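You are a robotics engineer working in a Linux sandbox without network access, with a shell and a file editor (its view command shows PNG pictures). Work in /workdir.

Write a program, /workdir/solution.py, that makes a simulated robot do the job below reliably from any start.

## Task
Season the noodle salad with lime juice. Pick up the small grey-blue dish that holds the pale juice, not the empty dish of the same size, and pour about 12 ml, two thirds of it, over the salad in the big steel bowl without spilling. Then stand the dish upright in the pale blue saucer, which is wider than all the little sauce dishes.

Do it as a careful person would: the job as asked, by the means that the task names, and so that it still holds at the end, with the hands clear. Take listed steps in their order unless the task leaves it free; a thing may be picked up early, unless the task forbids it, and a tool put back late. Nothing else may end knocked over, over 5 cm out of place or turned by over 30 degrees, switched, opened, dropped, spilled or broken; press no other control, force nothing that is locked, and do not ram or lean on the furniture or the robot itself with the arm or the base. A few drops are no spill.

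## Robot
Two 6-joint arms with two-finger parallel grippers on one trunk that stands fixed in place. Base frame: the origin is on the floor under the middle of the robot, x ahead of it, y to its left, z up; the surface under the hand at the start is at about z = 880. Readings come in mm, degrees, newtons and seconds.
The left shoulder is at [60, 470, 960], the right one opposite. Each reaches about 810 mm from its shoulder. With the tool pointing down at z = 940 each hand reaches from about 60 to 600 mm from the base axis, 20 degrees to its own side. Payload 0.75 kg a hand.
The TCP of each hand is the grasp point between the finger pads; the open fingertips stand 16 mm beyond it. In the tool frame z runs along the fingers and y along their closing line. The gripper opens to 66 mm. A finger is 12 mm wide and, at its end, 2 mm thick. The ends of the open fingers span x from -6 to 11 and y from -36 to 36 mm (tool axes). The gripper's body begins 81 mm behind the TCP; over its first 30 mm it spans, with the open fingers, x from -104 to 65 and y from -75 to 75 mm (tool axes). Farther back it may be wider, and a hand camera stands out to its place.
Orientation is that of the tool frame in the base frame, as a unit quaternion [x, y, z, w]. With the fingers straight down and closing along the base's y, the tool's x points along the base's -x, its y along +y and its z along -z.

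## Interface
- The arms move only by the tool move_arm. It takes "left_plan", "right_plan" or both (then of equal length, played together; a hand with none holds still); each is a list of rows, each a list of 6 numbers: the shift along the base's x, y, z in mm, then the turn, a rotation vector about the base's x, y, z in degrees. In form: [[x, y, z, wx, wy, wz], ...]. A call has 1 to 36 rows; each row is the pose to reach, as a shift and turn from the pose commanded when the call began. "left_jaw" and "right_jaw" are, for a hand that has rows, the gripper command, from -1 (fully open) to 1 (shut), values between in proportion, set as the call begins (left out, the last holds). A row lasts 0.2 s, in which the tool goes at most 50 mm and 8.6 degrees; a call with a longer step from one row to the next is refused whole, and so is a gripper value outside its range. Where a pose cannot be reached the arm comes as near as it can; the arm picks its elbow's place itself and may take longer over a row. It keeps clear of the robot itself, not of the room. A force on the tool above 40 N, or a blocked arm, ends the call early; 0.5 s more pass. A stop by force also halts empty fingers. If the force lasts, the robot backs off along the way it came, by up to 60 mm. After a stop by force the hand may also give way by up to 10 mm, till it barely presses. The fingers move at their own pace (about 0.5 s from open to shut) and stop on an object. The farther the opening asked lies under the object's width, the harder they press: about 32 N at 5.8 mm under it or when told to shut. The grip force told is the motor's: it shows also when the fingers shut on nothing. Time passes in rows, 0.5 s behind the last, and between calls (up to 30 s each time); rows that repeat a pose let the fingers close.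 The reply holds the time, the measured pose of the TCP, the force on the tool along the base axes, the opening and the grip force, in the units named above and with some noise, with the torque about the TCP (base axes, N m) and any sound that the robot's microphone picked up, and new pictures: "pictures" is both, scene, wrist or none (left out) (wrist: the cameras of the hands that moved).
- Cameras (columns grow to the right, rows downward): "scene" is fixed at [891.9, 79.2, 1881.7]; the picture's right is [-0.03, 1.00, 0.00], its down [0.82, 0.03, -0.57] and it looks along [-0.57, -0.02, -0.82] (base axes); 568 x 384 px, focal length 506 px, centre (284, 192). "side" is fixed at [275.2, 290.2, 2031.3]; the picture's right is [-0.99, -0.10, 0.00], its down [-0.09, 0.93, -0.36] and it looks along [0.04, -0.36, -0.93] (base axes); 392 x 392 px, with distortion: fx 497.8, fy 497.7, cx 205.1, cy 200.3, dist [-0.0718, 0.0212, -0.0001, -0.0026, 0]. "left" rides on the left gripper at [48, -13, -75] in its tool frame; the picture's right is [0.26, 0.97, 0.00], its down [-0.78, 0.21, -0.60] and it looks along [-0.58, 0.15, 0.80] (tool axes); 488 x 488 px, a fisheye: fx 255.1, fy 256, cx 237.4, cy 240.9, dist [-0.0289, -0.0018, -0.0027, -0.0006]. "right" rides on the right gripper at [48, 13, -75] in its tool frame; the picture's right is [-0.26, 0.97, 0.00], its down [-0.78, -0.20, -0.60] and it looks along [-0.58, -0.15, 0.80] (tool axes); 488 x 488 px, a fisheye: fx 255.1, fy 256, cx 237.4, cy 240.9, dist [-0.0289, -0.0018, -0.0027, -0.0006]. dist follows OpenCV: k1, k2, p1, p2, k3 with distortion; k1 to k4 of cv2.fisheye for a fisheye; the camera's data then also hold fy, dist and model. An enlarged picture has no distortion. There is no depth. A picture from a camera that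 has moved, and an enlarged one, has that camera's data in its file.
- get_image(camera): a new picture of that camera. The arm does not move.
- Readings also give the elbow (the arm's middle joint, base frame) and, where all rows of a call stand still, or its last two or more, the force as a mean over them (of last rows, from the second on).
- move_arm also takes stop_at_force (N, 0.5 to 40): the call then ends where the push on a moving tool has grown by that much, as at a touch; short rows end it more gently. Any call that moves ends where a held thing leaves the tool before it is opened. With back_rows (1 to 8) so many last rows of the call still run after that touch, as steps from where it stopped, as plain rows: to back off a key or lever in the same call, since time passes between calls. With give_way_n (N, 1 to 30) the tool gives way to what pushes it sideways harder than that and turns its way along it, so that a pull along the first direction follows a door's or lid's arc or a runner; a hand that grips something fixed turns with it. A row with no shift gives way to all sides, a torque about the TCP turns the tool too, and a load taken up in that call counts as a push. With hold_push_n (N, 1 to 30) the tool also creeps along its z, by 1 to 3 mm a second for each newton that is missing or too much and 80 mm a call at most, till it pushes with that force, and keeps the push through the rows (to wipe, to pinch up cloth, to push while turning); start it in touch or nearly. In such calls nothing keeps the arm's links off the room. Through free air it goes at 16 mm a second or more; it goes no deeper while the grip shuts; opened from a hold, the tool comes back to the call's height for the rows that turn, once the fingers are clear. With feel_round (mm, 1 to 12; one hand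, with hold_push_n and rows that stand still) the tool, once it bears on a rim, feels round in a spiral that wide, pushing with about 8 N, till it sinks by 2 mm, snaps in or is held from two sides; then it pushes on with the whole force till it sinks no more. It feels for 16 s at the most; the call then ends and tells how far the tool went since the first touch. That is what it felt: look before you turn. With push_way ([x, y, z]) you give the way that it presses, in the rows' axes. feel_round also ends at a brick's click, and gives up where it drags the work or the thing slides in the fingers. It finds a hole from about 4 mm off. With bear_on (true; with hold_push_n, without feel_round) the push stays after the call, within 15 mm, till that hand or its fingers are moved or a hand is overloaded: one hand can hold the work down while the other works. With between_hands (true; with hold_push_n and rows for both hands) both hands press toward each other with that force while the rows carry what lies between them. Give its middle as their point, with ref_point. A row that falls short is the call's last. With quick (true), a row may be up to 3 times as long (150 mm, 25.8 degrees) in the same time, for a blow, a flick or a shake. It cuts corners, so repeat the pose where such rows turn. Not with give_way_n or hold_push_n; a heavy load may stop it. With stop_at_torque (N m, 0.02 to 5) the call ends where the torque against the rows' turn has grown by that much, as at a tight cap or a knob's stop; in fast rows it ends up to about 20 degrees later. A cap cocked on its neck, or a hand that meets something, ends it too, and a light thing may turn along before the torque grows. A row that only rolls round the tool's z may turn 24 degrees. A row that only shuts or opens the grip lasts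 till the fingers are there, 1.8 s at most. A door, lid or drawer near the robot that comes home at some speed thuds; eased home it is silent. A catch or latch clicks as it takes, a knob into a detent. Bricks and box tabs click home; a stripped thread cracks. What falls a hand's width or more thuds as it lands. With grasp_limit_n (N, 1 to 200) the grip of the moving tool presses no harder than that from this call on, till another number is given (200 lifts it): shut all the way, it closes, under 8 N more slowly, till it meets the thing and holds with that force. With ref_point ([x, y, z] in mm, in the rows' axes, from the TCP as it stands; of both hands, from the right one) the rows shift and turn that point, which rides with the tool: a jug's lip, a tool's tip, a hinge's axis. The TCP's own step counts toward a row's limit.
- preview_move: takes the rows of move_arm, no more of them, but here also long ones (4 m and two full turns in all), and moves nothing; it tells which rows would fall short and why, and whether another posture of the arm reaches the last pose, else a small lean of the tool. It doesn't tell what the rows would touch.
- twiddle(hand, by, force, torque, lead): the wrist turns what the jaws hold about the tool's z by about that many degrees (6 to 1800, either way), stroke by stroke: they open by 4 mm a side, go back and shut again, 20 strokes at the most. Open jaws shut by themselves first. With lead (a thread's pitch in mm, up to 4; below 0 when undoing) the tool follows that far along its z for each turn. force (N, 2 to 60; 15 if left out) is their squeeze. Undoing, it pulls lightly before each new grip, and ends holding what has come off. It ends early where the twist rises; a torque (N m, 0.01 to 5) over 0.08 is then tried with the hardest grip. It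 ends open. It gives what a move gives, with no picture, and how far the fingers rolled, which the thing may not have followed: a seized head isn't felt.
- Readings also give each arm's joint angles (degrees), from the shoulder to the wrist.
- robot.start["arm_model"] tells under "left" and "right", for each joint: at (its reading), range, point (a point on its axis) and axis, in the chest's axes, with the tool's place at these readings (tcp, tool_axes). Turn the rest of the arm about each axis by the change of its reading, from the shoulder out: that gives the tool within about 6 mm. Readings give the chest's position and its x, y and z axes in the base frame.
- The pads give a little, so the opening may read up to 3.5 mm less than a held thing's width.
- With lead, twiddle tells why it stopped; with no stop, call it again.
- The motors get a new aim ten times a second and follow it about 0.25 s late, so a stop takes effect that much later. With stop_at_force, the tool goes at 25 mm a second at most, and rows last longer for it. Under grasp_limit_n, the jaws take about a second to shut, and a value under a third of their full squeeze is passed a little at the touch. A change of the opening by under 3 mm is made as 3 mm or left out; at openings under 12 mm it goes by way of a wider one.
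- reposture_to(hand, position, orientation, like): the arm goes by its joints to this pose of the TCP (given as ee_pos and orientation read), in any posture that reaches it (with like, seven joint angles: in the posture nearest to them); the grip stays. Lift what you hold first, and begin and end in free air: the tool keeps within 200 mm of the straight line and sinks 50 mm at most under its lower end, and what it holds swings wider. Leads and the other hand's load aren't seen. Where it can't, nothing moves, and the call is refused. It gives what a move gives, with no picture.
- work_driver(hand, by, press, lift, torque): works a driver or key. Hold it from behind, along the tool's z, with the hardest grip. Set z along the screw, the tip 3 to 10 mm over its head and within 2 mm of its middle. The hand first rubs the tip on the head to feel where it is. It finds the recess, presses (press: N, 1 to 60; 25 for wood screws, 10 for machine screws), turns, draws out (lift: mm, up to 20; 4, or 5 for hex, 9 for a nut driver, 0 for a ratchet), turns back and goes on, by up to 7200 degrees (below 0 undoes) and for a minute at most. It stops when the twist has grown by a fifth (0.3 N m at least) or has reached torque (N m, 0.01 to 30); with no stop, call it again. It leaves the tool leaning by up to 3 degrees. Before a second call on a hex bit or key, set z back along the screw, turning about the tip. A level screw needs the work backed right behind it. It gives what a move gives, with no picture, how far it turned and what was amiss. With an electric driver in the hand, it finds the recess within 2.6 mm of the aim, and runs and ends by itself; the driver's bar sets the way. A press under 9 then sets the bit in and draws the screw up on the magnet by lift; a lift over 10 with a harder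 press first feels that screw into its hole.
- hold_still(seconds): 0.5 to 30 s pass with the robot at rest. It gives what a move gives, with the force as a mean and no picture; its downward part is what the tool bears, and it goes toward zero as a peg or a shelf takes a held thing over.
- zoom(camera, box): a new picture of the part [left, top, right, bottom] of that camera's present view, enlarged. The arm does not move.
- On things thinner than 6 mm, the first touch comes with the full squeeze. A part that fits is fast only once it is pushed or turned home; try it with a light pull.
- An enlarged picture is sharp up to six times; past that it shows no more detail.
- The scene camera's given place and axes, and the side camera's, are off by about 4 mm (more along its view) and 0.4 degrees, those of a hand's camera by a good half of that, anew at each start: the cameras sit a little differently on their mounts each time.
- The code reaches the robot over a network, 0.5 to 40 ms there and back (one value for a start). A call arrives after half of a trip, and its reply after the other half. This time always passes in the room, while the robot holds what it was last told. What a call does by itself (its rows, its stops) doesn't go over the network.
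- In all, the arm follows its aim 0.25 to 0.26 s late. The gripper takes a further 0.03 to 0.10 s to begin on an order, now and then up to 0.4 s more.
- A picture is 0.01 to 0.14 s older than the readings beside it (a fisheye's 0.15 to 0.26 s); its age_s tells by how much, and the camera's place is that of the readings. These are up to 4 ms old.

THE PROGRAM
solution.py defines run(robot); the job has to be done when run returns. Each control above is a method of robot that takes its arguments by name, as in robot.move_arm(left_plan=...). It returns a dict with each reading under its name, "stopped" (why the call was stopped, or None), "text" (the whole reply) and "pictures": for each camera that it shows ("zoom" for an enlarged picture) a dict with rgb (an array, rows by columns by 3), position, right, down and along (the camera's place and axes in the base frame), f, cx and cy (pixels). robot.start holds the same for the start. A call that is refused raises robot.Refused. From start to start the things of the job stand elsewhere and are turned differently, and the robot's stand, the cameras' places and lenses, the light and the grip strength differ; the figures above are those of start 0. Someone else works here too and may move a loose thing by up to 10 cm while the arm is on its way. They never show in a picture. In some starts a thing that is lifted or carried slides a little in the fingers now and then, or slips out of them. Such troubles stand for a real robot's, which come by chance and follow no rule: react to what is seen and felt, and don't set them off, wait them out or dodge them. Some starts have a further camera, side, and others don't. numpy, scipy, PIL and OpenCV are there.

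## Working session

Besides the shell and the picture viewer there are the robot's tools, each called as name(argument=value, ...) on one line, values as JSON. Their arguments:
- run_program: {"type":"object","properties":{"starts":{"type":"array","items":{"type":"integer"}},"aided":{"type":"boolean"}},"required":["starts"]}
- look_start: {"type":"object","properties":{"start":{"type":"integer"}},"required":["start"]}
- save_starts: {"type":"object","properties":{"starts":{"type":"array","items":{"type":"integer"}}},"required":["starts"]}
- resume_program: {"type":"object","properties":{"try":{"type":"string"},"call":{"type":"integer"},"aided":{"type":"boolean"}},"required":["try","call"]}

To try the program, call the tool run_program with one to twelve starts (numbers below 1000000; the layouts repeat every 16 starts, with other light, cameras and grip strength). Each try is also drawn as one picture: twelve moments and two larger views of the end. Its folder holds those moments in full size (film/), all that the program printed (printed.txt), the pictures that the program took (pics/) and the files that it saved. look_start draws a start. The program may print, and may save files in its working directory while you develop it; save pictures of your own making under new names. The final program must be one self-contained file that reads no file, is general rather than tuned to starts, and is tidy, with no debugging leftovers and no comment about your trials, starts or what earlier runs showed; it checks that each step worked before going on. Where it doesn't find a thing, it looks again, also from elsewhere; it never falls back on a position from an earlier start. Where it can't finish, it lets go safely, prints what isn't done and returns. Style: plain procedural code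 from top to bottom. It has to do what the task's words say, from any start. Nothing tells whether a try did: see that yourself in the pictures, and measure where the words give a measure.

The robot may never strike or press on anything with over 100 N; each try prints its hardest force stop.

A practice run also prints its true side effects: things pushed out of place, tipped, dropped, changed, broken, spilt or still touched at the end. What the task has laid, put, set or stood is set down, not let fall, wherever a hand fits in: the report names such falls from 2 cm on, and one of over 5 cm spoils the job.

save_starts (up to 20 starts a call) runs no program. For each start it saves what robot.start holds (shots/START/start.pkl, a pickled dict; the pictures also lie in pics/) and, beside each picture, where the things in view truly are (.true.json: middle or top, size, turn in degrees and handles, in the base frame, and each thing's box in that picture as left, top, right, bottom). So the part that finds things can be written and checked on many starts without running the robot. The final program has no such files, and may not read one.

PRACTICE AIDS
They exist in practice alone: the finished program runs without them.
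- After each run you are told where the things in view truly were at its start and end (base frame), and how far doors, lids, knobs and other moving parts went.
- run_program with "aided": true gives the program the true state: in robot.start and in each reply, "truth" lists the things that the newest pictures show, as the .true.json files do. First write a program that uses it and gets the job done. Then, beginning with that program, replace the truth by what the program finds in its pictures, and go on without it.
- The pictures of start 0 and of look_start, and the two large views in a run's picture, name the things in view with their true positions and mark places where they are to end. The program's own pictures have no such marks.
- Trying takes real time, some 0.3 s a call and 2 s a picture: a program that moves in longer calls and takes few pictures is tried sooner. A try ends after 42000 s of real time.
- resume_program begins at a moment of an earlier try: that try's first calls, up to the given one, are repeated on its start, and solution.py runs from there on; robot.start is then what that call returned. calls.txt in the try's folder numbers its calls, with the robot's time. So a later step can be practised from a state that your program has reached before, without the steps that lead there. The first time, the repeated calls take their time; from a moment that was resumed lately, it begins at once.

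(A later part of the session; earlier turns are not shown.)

View /workdir/dev/m_scene0.png

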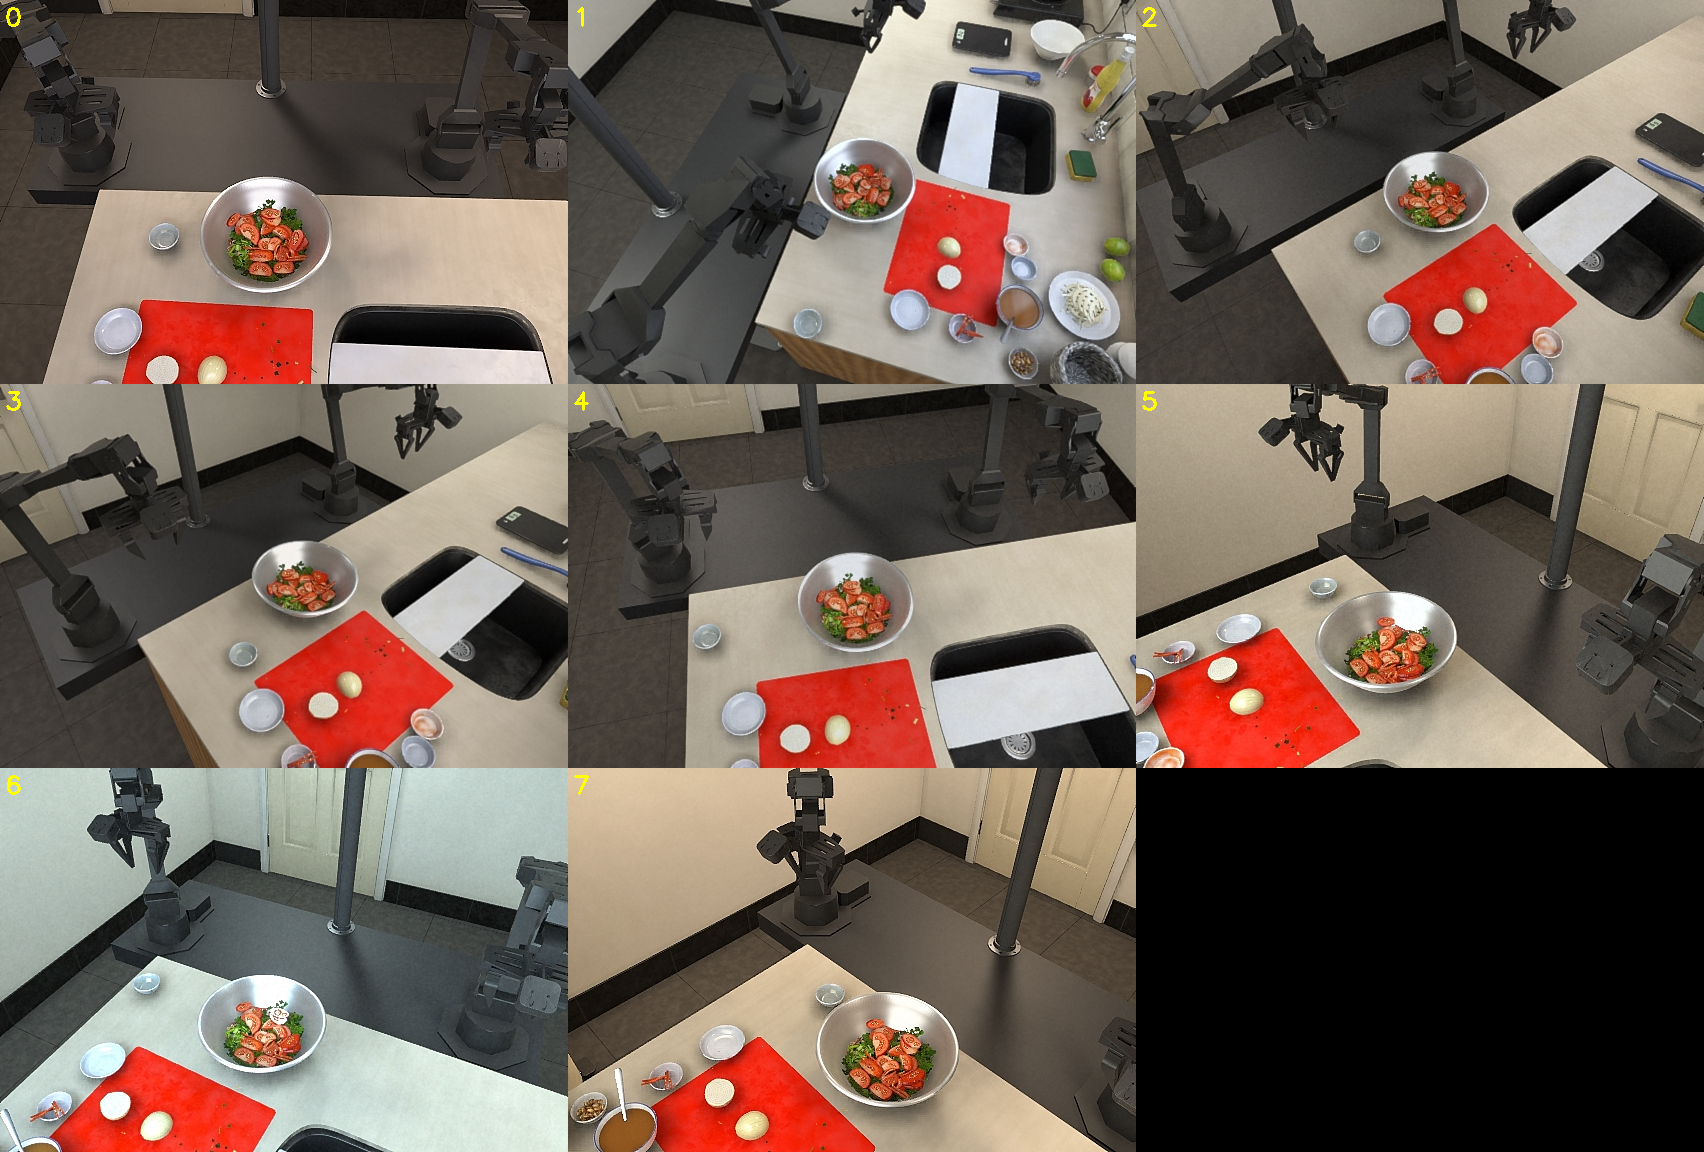

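View /workdir/dev/m_right0.png

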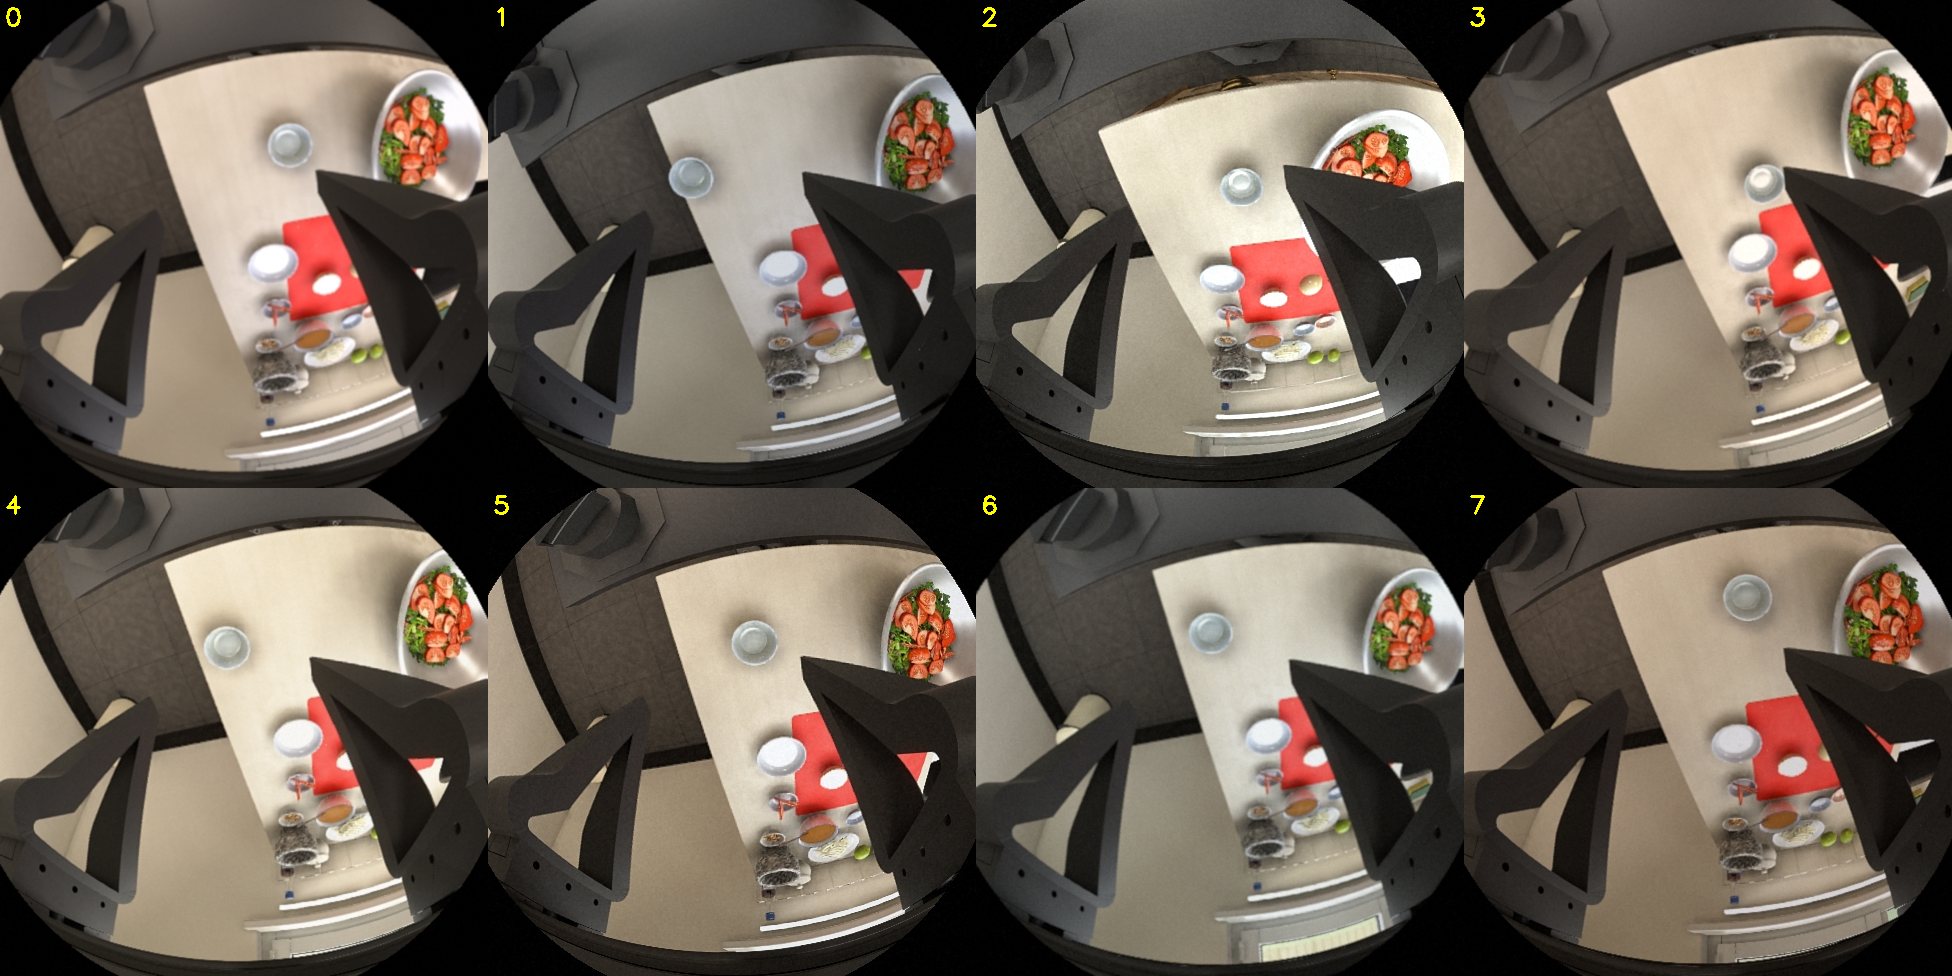

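View /workdir/dev/m_right1.png

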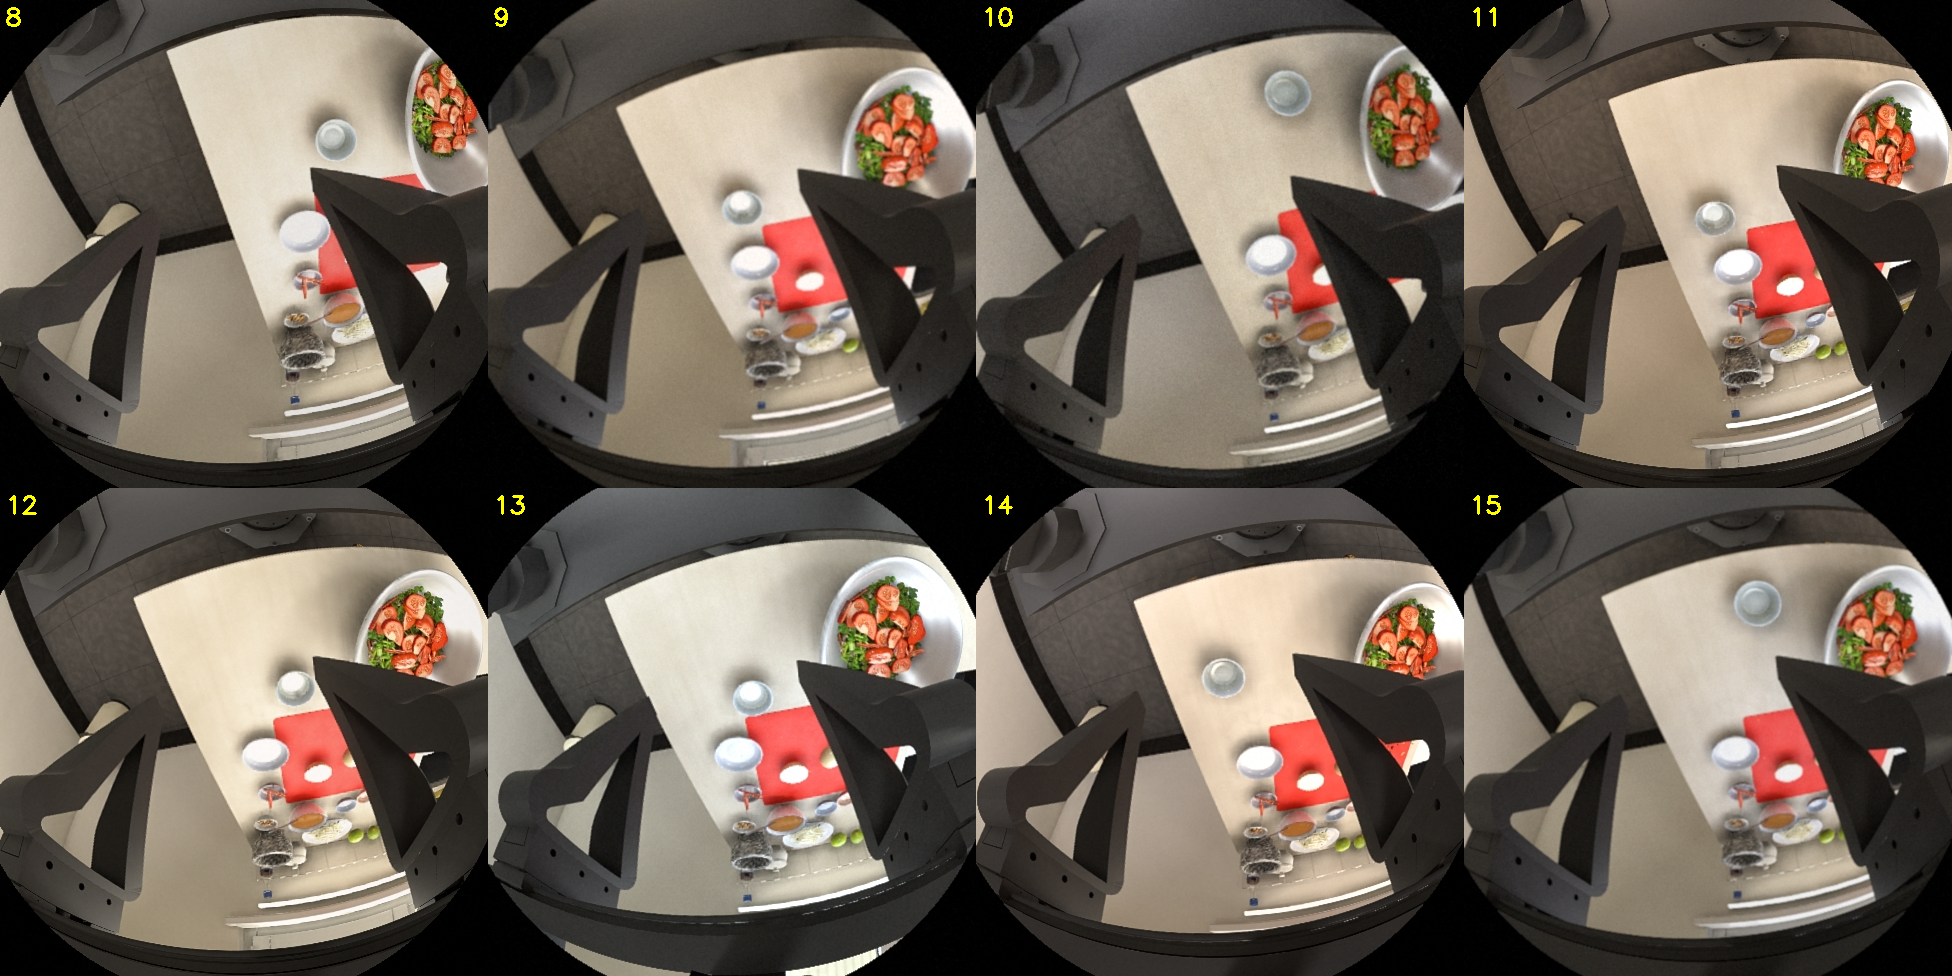

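```bash
cd /workdir; cat > dev/lib0.py <<'E'
import pickle, time
import numpy as np, cv2
from scipy.spatial.transform import Rotation as Rot

LOG=[]
def keep(tag,r):
    LOG.append((tag,r)); return r
def dump():
    pickle.dump(LOG,open('log.pkl','wb'))
def pose(r,h='right'):
    return np.array(r[h+'_ee_pos'],float),Rot.from_quat(r[h+'_orientation'])
def project(c,P):
    P=np.atleast_2d(P)-c['position']
    x,y,z=P@c['right'],P@c['down'],P@c['along']
    fy=c.get('fy',c['f'])
    if c.get('model')=='fisheye':
        r=np.hypot(x,y)+1e-9; t=np.arctan2(r,z); k=c['dist']
        td=t*(1+k[0]*t**2+k[1]*t**4+k[2]*t**6+k[3]*t**8)
        return np.c_[c['cx']+c['f']*td*x/r,c['cy']+fy*td*y/r]
    x,y=x/z,y/z
    if c.get('model')=='radial':
        k1,k2,p1,p2,k3=c['dist']; r2=x*x+y*y; g=1+k1*r2+k2*r2**2+k3*r2**3
        x,y=x*g+2*p1*x*y+p2*(r2+2*x*x),y*g+p1*(r2+2*y*y)+2*p2*x*y
    return np.c_[c['cx']+c['f']*x,c['cy']+fy*y]
DOWN=Rot.from_quat([0,1,0,0])
def rv(x,y,z): return Rot.from_rotvec(np.radians([x,y,z]))
def goto(robot,r,p,R,step=35,turn=6,hold=2,h='right',**kw):
    p0,R0=pose(r,h)
    d=np.array(p)-p0; w=np.degrees((R*R0.inv()).as_rotvec())
    n=int(max(1,np.ceil(1.5*np.linalg.norm(d)/step),np.ceil(1.5*np.linalg.norm(w)/turn)))
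    n=min(n,36-hold)
    s=np.arange(1,n+1)/n; s=s*s*(3-2*s)
    rows=[list(np.r_[d,w]*k) for k in s]; rows+= [rows[-1]]*hold
    r=robot.move_arm(**{h+'_plan':rows},**kw)
    p1,R1=pose(r,h)
    print('goto',np.round(p,1),'err',np.round(p1-p,1),np.round(np.degrees((R1*R.inv()).as_rotvec()),1),'F',r[h+'_ft_force'],'w',r[h+'_grip_width'],r['stopped'],'t',r['time_s'])
    return r
def zoom_at(robot,cam,c,P,rad):
    P=np.array(P,float)
    u=project(c,P)[0]; s=c['f']*rad/np.linalg.norm(P-c['position'])
    H,W=c['rgb'].shape[:2]
    box=[max(0,u[0]-s),max(0,u[1]-s),min(W,u[0]+s),min(H,u[1]+s)]
    return robot.zoom(camera=cam,box=[int(round(b)) for b in box])
def thing(r,name):
    t=r['truth']
    if isinstance(t,dict): t=t.get('things',t)
    for a in t:
        if name in a['name']: return a
E
cat > dev/e1.py <<'E'
def run(robot):
    r=keep('start',robot.start)
    print([k for k in r]); print(r['truth'][:3] if isinstance(r['truth'],list) else r['truth'])
    D=np.array(thing(r,'lime juice')['centre'])
    for cam in ('scene','side','right'):
        z=keep('z_'+cam,zoom_at(robot,cam,r['pictures'][cam],D,60))
        print(z['text'],{k:(v.shape if k=='rgb' else v) for k,v in z['pictures']['zoom'].items()})
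    views=[(D+[20,-10,130],DOWN),(D+[10,-30,70],rv(20,0,0)*DOWN),(D+[-70,-10,60],DOWN),(D+[-70,-60,50],rv(0,0,35)*rv(0,-20,0)*DOWN)]
    for p,R in views:
        r=goto(robot,r,p,R)
        r=keep('view',goto(robot,r,p,R,pictures='both'))
        z=keep('zv',zoom_at(robot,'right',r['pictures']['right'],D,55))
    print(r['text'])
    r=goto(robot,r,D+[-40,-60,200],DOWN)
    dump()
E
cat dev/lib0.py dev/e1.py > solution.py
```

```text
(no output)
```

run_program(starts=[0], aided=true)

```text
start 0: the program ran to its end; ended at 18 s after 16 calls; force stops 0; side effects: none; picture: runs/002_start0/film.png
truly, at the start (base frame, mm): grey-blue dish of lime juice middle [340.0, -212.0, 893.0], turned 140.0 degrees; big steel salad bowl middle [360.0, 20.0, 929.0], turned -90.0 degrees; saucer top [555.0, -269.0, 884.0], turned -90.0 degrees; slice of tomato middle [307.0, -58.0, 926.0], turned -90.0 degrees; crumb of minced pork middle [372.0, -62.0, 914.0], turned -87.0 degrees; crumb of minced pork middle [361.0, -57.0, 911.0], turned -86.0 degrees; strip of chilli middle [369.0, -59.0, 909.0], turned -73.0 degrees; crumb of minced pork middle [352.0, -54.0, 910.0], turned -90.0 degrees; slice of tomato middle [313.0, -32.0, 914.0], turned -92.0 degrees; strip of chilli middle [285.0, -26.0, 918.0], turned -78.0 degrees; pinch of chopped herbs middle [328.0, -43.0, 903.0], turned -90.0 degrees; pinch of chopped herbs middle [366.0, -46.0, 903.0], turned -90.0 degrees; crumb of minced pork middle [382.0, -43.0, 911.0], turned -90.0 degrees; slice of tomato middle [335.0, -21.0, 917.0], turned -91.0 degrees; pinch of chopped herbs middle [304.0, -24.0, 903.0], turned -90.0 degrees; pinch of chopped herbs middle [345.0, -20.0, 903.0], turned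 -91.0 degrees
truly, at the end (base frame, mm): grey-blue dish of lime juice middle [340.0, -212.0, 893.0], turned 140.0 degrees; big steel salad bowl middle [360.0, 20.0, 929.0], turned -90.0 degrees; saucer top [555.0, -269.0, 884.0], turned -90.0 degrees; slice of tomato middle [307.0, -58.0, 926.0], turned -90.0 degrees; crumb of minced pork middle [372.0, -62.0, 914.0], turned -87.0 degrees; crumb of minced pork middle [361.0, -57.0, 911.0], turned -86.0 degrees; strip of chilli middle [369.0, -59.0, 909.0], turned -73.0 degrees; crumb of minced pork middle [352.0, -54.0, 910.0], turned -90.0 degrees; slice of tomato middle [313.0, -32.0, 914.0], turned -92.0 degrees; pinch of chopped herbs middle [328.0, -43.0, 903.0], turned -90.0 degrees; strip of chilli middle [285.0, -26.0, 918.0], turned -78.0 degrees; pinch of chopped herbs middle [366.0, -46.0, 903.0], turned -90.0 degrees; crumb of minced pork middle [382.0, -43.0, 911.0], turned -90.0 degrees; slice of tomato middle [335.0, -21.0, 917.0], turned -91.0 degrees; pinch of chopped herbs middle [304.0, -24.0, 903.0], turned -90.0 degrees; pinch of chopped herbs middle [345.0, -20.0, 903.0], turned -91.0 degrees
 0.8212,  0.0267, -0.57  ]), 'along': array([-0.5697, -0.0185, -0.8216]), 'f': 3735.9, 'cx': 1184.9, 'cy': -147.7, 'age_s': 0.11, 'rgb': (384, 568, 3)}
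8.15 times; it has an f, cx and cy of its own {'position': array([ 275.2,  290.2, 2031.3]), 'right': array([-0.9949, -0.1013,  0.    ]), 'down': array([-0.0946,  0.9288, -0.3582]), 'along': array([ 0.0363, -0.3564, -0.9336]), 'f': 4058.9, 'cx': 237.4, 'cy': 410.7, 'age_s': 0.121, 'rgb': (392, 392, 3)}
4.32 times; it has an f, cx and cy of its own {'position': array([ 245.4, -286.9, 1258.6]), 'right': array([ 0.2541,  0.9671, -0.0074]), 'down': array([ 0.7782, -0.1999,  0.5953]), 'along': array([ 0.5743, -0.157 , -0.8035]), 'f': 1101.3, 'cx': -109.6, 'cy': 798.7, 'age_s': 0.214, 'rgb': (488, 488, 3)}
goto [ 360. -222. 1023.] err [ 0.2 -3.5  3.6] [ 0.3 -0.7  0. ] F [1.5, 0.5, 5.8] w 66.0 None t 2.9
goto [ 360. -222. 1023.] err [-1.3 -0.3 -2.6] [-0.1  0.1  0.1] F [-4.5, -5.1, 0.2] w 66.0 None t 4.0
goto [ 350. -242.  963.] err [-0.2  3.  -8.2] [-0.7  1.3 -0. ] F [12.6, 7.8, 0.8] w 66.0 None t 6.2
goto [ 350. -242.  963.] err [ 1.1  0.3 -0.8] [-0.1  0.2  0. ] F [11.1, 7.3, -1.8] w 66.0 None t 7.3
goto [ 270. -222.  953.] err [-0.8 -0.7  3.2] [ 0.1 -0.6  0.5] F [3.6, 3.1, -3.2] w 66.0 None t 9.3
goto [ 270. -222.  953.] err [-1.2 -0.4  3.3] [ 0.3 -0.5  0.2] F [3.0, 3.3, 1.5] w 66.0 None t 10.4
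goto [ 270. -272.  943.] err [ 0.6 -0.4 -0.4] [-0.1  1.1  0. ] F [8.3, 9.8, 2.2] w 66.0 None t 13.4
goto [ 270. -272.  943.] err [ 1.1 -0.7 -0.1] [-0.1  0.  -0. ] F [9.1, 7.7, 1.7] w 66.0 None t 14.6
time_s: 14.6
left_ee_pos: [300.5, 469.8, 1157.9]
left_orientation: [-0.002, 1.0, 0.0, -0.005]
left_ft_force: [-0.9, 0.8, -1.5]
left_mean force: [-0.38, -0.04, -0.74]
left_torque: [-0.03, -0.13, -0.01]
left_grip_width: 66.0
left_grip_force: 0.1
left_joint angles: [0.0, -19.2, 0.0, 90.8, 0.0, 109.0, 0.1]
left_elbow: [18.1, 469.8, 1263.1]
right_ee_pos: [271.1, -272.7, 942.9]
right_orientation: [-0.296, 0.939, 0.051, 0.165]
right_ft_force: [9.1, 7.7, 1.7]
right_mean force: [9.72, 8.59, 1.96]
right_torque: [-0.21, 0.29, -0.04]
right_grip_width: 66.0
right_grip_force: 0.0
right_joint angles: [45.7, -20.2, 0.0, 136.2, -5.3, 44.7, 13.8]
right_elbow: [27.2, -504.0, 1261.9]
right joints allow a turn about the tool's z of: [160.0, -190.0]
chest position: [0.1, -0.0, 959.8]
chest axes: [[1.0, 0.0, 0.0], [0.0, 1.0, 0.0], [0.0, 0.0, 1.0]]
goto [ 300. -272. 1093.] err [-2.4  0.9  1.6] [-0.1 -1.4  0.1] F [-9.0, -7.4, -9.6] w 66.0 None t 17.7
```

```bash
cd /workdir; ls runs/002_start0 runs/002_start0/pics; head -c 1500 runs/002_start0/printed.txt; cat > dev/mont.py <<'E'
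import sys,cv2,numpy as np
def mont(ims,out,cols=4,size=488):
    o=[]
    for im in ims:
        if isinstance(im,str):
            n=im; im=cv2.imread(im)
        else: n=''
        s=size/max(im.shape[:2]); im=cv2.resize(im,None,fx=s,fy=s,interpolation=cv2.INTER_AREA if s<1 else cv2.INTER_CUBIC)
        c=np.zeros((size,size,3),np.uint8); c[:im.shape[0],:im.shape[1]]=im[:size,:size]
        if n: cv2.putText(c,n.split('/')[-1][:-4],(3,14),0,0.45,(0,255,255),1)
        o.append(c)
    while len(o)%cols: o.append(np.zeros_like(o[0]))
    cv2.imwrite(out,np.vstack([np.hstack(o[i:i+cols]) for i in range(0,len(o),cols)]))
if __name__=='__main__':
    mont(sys.argv[4:],sys.argv[1],int(sys.argv[2]),int(sys.argv[3]))
E
python3 dev/mont.py dev/m.png 4 420 runs/002_start0/pics/*zoom*.png $(ls runs/002_start0/pics/*right.png | tail -4)
```

```text
runs/002_start0:
calls.txt
film
film.png
log.pkl
pics
printed.txt
solution.py

runs/002_start0/pics:
000_left.json
000_left.png
000_right.json
000_right.png
000_scene.json
000_scene.png
000_side.json
000_side.png
001_zoom.json
001_zoom.png
002_zoom.json
002_zoom.png
003_zoom.json
003_zoom.png
005_right.json
005_right.png
005_scene.json
005_scene.png
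006_zoom.json
006_zoom.png
008_right.json
008_right.png
008_scene.json
008_scene.png
009_zoom.json
009_zoom.png
011_right.json
011_right.png
011_scene.json
011_scene.png
012_zoom.json
012_zoom.png
014_right.json
014_right.png
014_scene.json
014_scene.png
015_zoom.json
015_zoom.png
['stopped', 'text', 'time_s', 'left_ee_pos', 'left_orientation', 'left_ft_force', 'left_torque', 'left_grip_width', 'left_grip_force', 'left_joint angles', 'left_elbow', 'right_ee_pos', 'right_orientation', 'right_ft_force', 'right_torque', 'right_grip_width', 'right_grip_force', 'right_joint angles', 'right_elbow', 'chest position', 'chest axes', 'truth', 'pictures', 'arm_model']
[{'name': 'grey-blue dish of lime juice', 'centre': [340.0, -212.0, 893.0], 'size': [66.0, 66.0, 27.0], 'yaw': 140.0, 'tilt': 0, 'foot_top_z': [880.0, 907.0]}, {'name': 'big steel salad bowl', 'centre': [360.0, 20.0, 929.0], 'size': [278.0, 278.0, 98.0], 'yaw': -90.0, 'tilt': 0, 'foot_top_z': [880.0, 978.0]}, {'name': 'saucer', 'top': [555.0, -269.0, 884.0], 'size': [53.0, 53.0], 'yaw': -90.0}]
7.38 times; it has an f, cx and cy of its own {'position': array([ 891.9,   79.2, 1881.7]), 'right': array([-0.0325,  0.9995,  0.    ]), 'down': array([ 0.8212,  0.0267, -0.57  ]), 'along': array([-0.5697, -0.0185, -0.8216]), 'f': 3735.9, 'cx': 1184.9, 'cy': -147.7, 'age_s': 0.11, 'rgb': (384, 568, 3)}
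8.15 times; it has an f, cx and cy of its own {'position': array([ 275.2,  290.2, 2031.3]), 'right': array([-0.9949, -0.1013,  0.    ]), 'down': array([-0.0946,  0.9288, -0.3582]), 'along': array([ 0.0363, -0.3564, -0.9336]), 'f': 4058.9, 'cx': 237.4, 'cy': 410.7, 'age_s': 0.121, 'rgb': (392, 392, 3)}
4.32 times; it has an f, cx and cy of its own {'position': array([ 245.4, -286.9, 1258.6]), 'right': array([ 0.
```

View /workdir/dev/m.png

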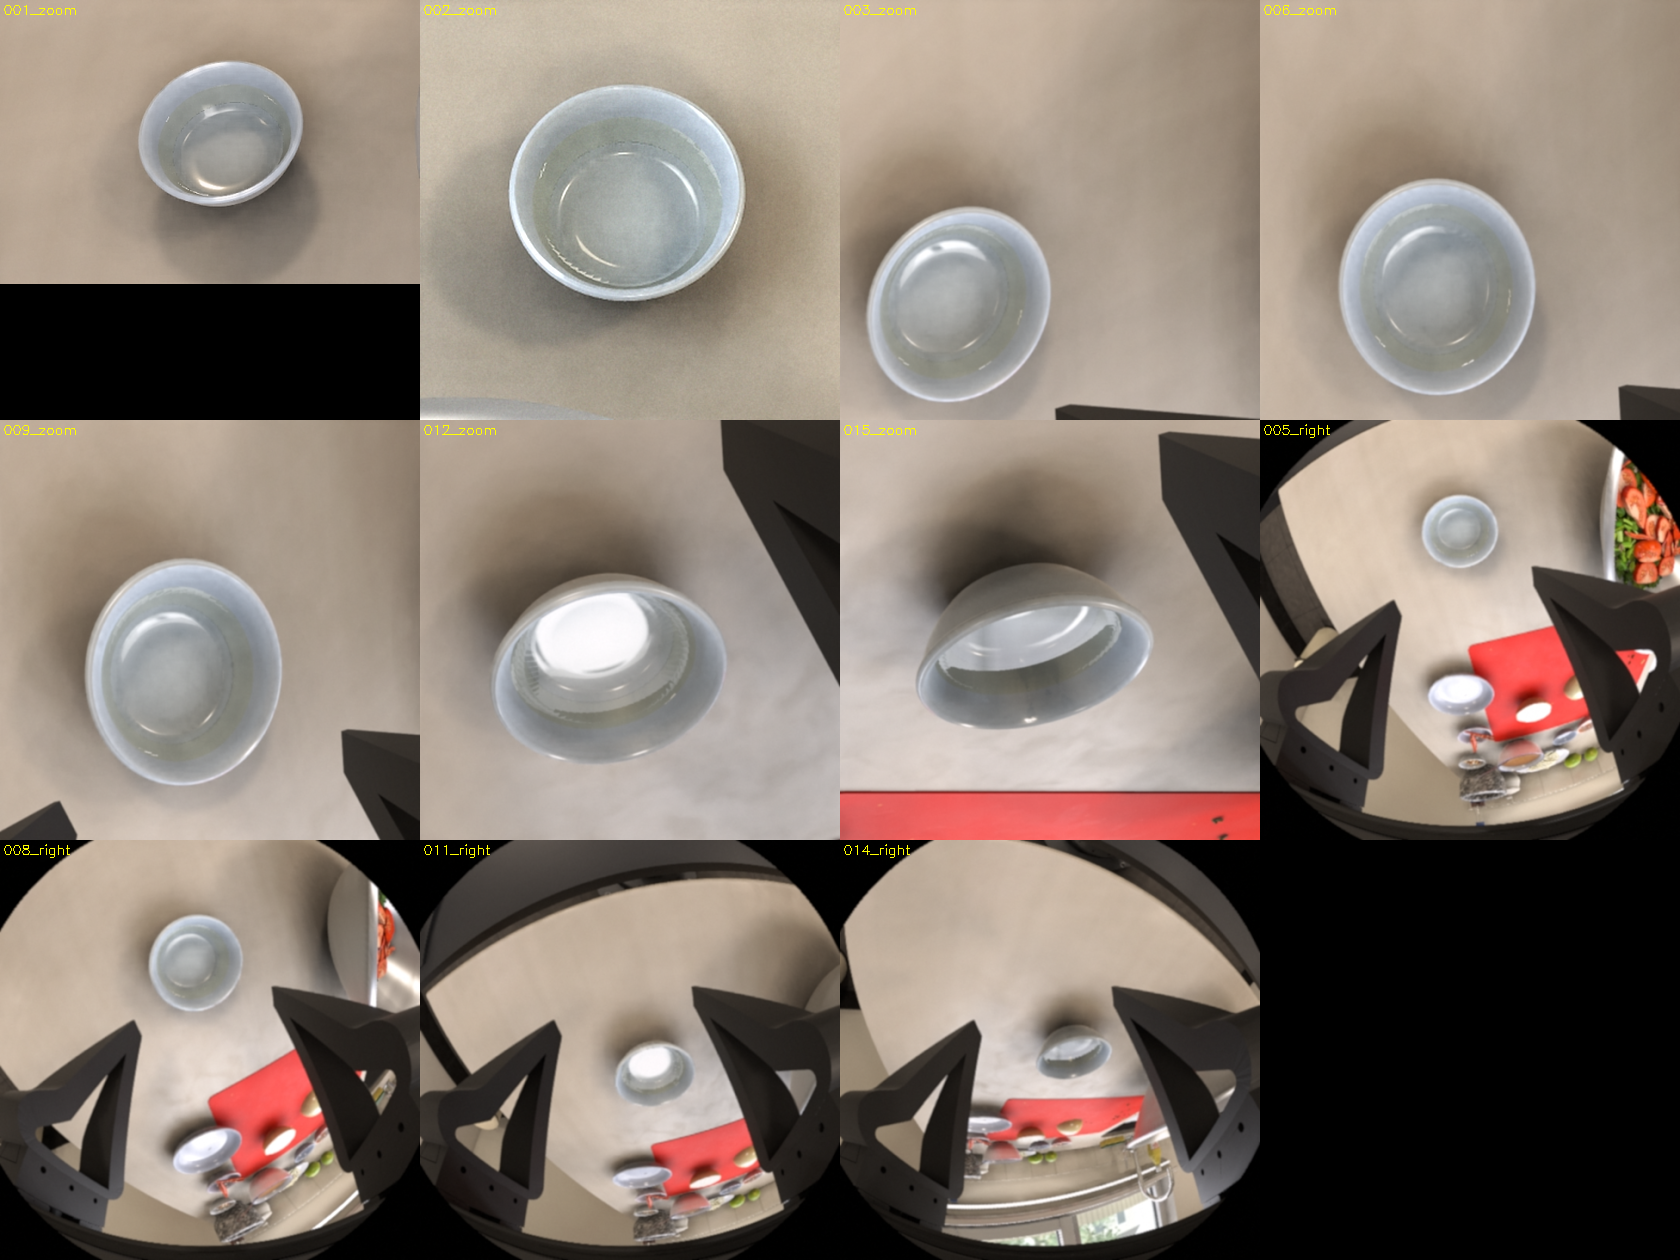

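```bash
cd /workdir
cat > dev/v1.py <<'E'
import cv2,numpy as np,sys
sys.path.insert(0,'dev'); from mont import mont
o=[]
for n,b in (('002',(70,60,320,310)),('009',(80,150,350,440)),('012',(70,160,370,420)),('015',(80,140,380,400))):
    im=cv2.imread(f'runs/002_start0/pics/{n}_zoom.png')[b[1]:b[3],b[0]:b[2]]
    o.append(im)
for im in o[:4]:
    f=cv2.GaussianBlur(im.astype(np.float32),(0,0),1)+1
    c=np.log(f[...,0])-np.log(f[...,1])
    o.append(cv2.applyColorMap(np.clip((c+0.15)/0.3*255,0,255).astype(np.uint8),cv2.COLORMAP_TURBO))
mont(o,'dev/m.png',4,480)
E
python3 dev/v1.py; cat runs/002_start0/calls.txt | cut -c1-160
```

```text
1 0.1 s zoom
2 0.1 s zoom
3 0.2 s zoom
4 2.9 s move_arm
5 4.0 s move_arm
6 4.1 s zoom
7 6.2 s move_arm
8 7.3 s move_arm
9 7.4 s zoom
10 9.3 s move_arm
11 10.4 s move_arm
12 10.5 s zoom
13 13.4 s move_arm
14 14.6 s move_arm
15 14.6 s zoom
16 17.7 s move_arm
```

View /workdir/dev/m.png

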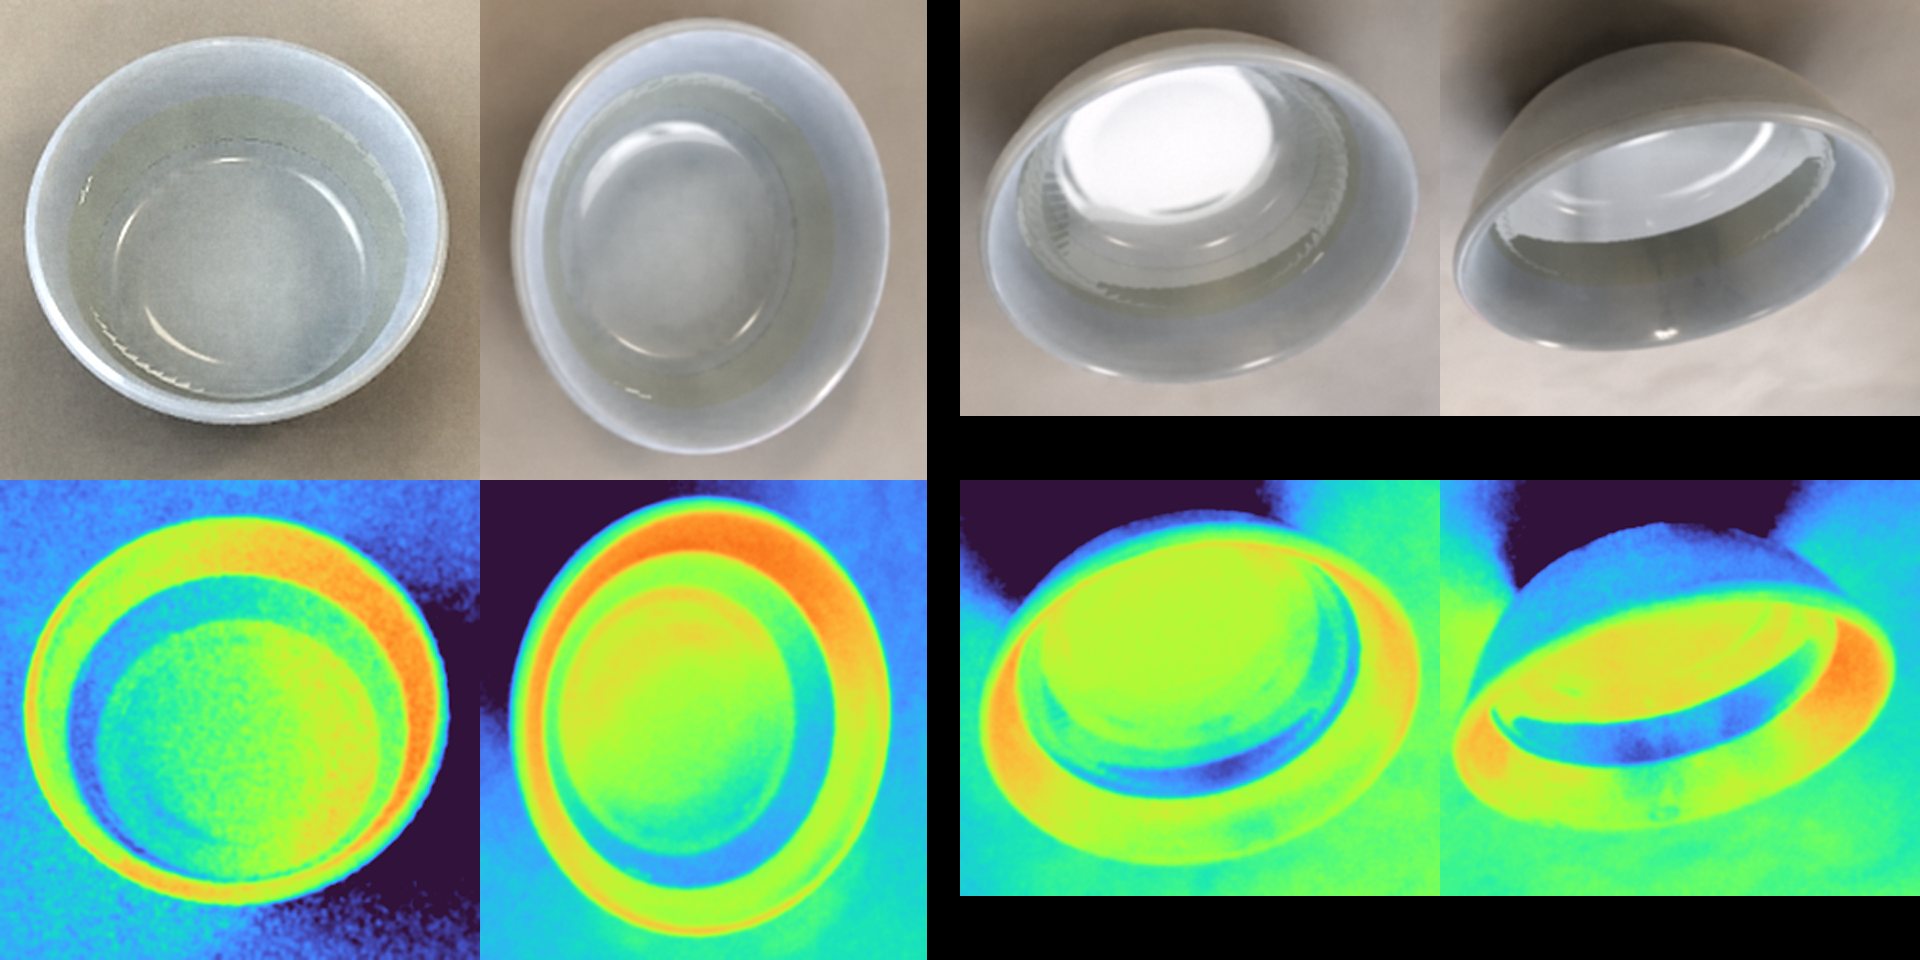

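```bash
cd /workdir; cat > dev/geo.py <<'E'
import sys; sys.path.insert(0,'/workdir/dev')
from lib0 import *
from mont import mont
from scipy.optimize import least_squares
from scipy.ndimage import map_coordinates, gaussian_filter1d
def rays(c,uv):
    uv=np.atleast_2d(uv).astype(float)
    x=(uv[:,0]-c['cx'])/c['f']; y=(uv[:,1]-c['cy'])/c.get('fy',c['f'])
    if c.get('model')=='fisheye':
        td=np.hypot(x,y)+1e-9; t=td.copy(); k=c['dist']
        for _ in range(8): t=td/(1+k[0]*t**2+k[1]*t**4+k[2]*t**6+k[3]*t**8)
        v=np.c_[np.sin(t)*x/td,np.sin(t)*y/td,np.cos(t)]
    else: v=np.c_[x,y,np.ones_like(x)]
    v=v@np.array([c['right'],c['down'],c['along']])
    return v/np.linalg.norm(v,axis=1)[:,None]
def ring(C,n,r,a):
    n=np.array(n)/np.linalg.norm(n); u=np.cross([0,1,0],n); u/=np.linalg.norm(u); v=np.cross(n,u)
    return C+r*(np.cos(a)[:,None]*u+np.sin(a)[:,None]*v)
def samp(img,uv):
    return map_coordinates(img,[uv[...,1],uv[...,0]],order=1,mode='nearest')
def edges(c,img,C,n,r,w,sign,N=120):
    a=np.arange(N)*2*np.pi/N
    u=project(c,ring(C,n,r,a)); t=np.roll(u,-1,0)-np.roll(u,1,0); m=np.c_[t[:,1],-t[:,0]]; m/=np.linalg.norm(m,axis=1)[:,None]
    if np.sum((u-u.mean(0))*m)<0: m=-m
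    s=np.arange(-w,w+.1,.25)
    g=gaussian_filter1d(samp(img,u[:,None]+s[None,:,None]*m[:,None]),4,axis=1,order=1)*sign
    k=g.argmax(1)
    return u+s[k][:,None]*m,g.max(1)
def plane_res(c,uv,C,n,r):
    n=np.array(n)/np.linalg.norm(n); v=rays(c,uv); t=((C-c['position'])@n)/(v@n)
    return np.linalg.norm(c['position']+v*t[:,None]-C,axis=1)-r
E
cat > dev/v2.py <<'E'
from geo import *
L=pickle.load(open('/workdir/runs/002_start0/log.pkl','rb'))
o=[]
for tag,r in L:
    if 'zoom' not in r['pictures']: continue
    c=r['pictures']['zoom']; f=cv2.GaussianBlur(c['rgb'].astype(np.float32),(0,0),1)+1
    br=np.log(f[...,2]/f[...,0]); bg=np.log(f[...,2]/f[...,1])
    m=(br>np.percentile(br,50)+0.12).astype(np.uint8); n,lab,st,ce=cv2.connectedComponentsWithStats(cv2.morphologyEx(m,cv2.MORPH_CLOSE,np.ones((15,15))))
    k=1+st[1:,4].argmax(); u=st[k,:2]+st[k,2:4]/2
    v=rays(c,u)[0]; C=c['position']+v*(906-c['position'][2])/v[2]; n=np.array([0,0,1.])
    for w in (20,10,6,4):
        e,g=edges(c,br,C,n,33,w,-1)
        if tag=='zv' or tag=='z_right':
            s=least_squares(lambda p:plane_res(c,e,p[:3],[p[3],p[4],1],33),np.r_[C,n[:2]],loss='cauchy',f_scale=.2); C=s.x[:3]; n=np.r_[s.x[3:],1]
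        else:
            s=least_squares(lambda p:plane_res(c,e,p[:3],n,33),C,loss='cauchy',f_scale=.2); C=s.x[:3]
    n=n/np.linalg.norm(n); p=np.array([26.,9])
    for w in (10,6,4):
        e2,g=edges(c,bg,C-n*p[1],n,p[0],w,1)
        s2=least_squares(lambda p:plane_res(c,e2,C-n*p[1],n,p[0]),p,loss='cauchy',f_scale=.2); p=s2.x
    print(tag,'C',C.round(1),'n',np.degrees(n[:2]).round(1),'res',np.median(abs(s.fun)).round(2),'juice r,depth',p.round(2),np.median(abs(s2.fun)).round(2))
    im=c['rgb'][...,::-1].copy()
    for q in np.r_[e,e2]: cv2.circle(im,tuple(np.round(q).astype(int)),1,(0,0,255),-1)
    for q in np.r_[project(c,ring(C,n,33,np.arange(60)*.105)),project(c,ring(C-n*p[1],n,p[0],np.arange(60)*.105))]: im[int(q[1]+.5),int(q[0]+.5)]=(0,255,0)
    x,y=project(c,C)[0].astype(int); o.append(im[max(0,y-150):y+150,max(0,x-150):x+150])
mont(o,'/workdir/dev/m.png',4,360)
E
cd dev; python3 v2.py
```

```text
z_scene C [ 346.9 -202.3  913.9] n [0. 0.] res 0.07 juice r,depth [26.48  7.4 ] 0.14
z_side C [ 339.  -204.   926.2] n [0. 0.] res 0.05 juice r,depth [26.53  7.43] 0.09
z_right C [ 353.7 -239.8  906.5] n [-2.8  4.1] res 0.02 juice r,depth [26.55  8.41] 0.09
zv C [ 346.3 -223.6  906.6] n [-17.3   4.6] res 0.01 juice r,depth [24.85 -5.23] 0.13
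zv C [ 334.6 -221.8  903.1] n [-9.9  3.5] res 0.18 juice r,depth [24.79  3.76] 0.36
zv C [ 346.8 -216.7  909. ] n [-4.   3.9] res 0.08 juice r,depth [26.79  8.82] 0.2
zv C [ 343.8 -213.2  905.4] n [-2.   3.1] res 0.15 juice r,depth [27.15  9.15] 0.13
```

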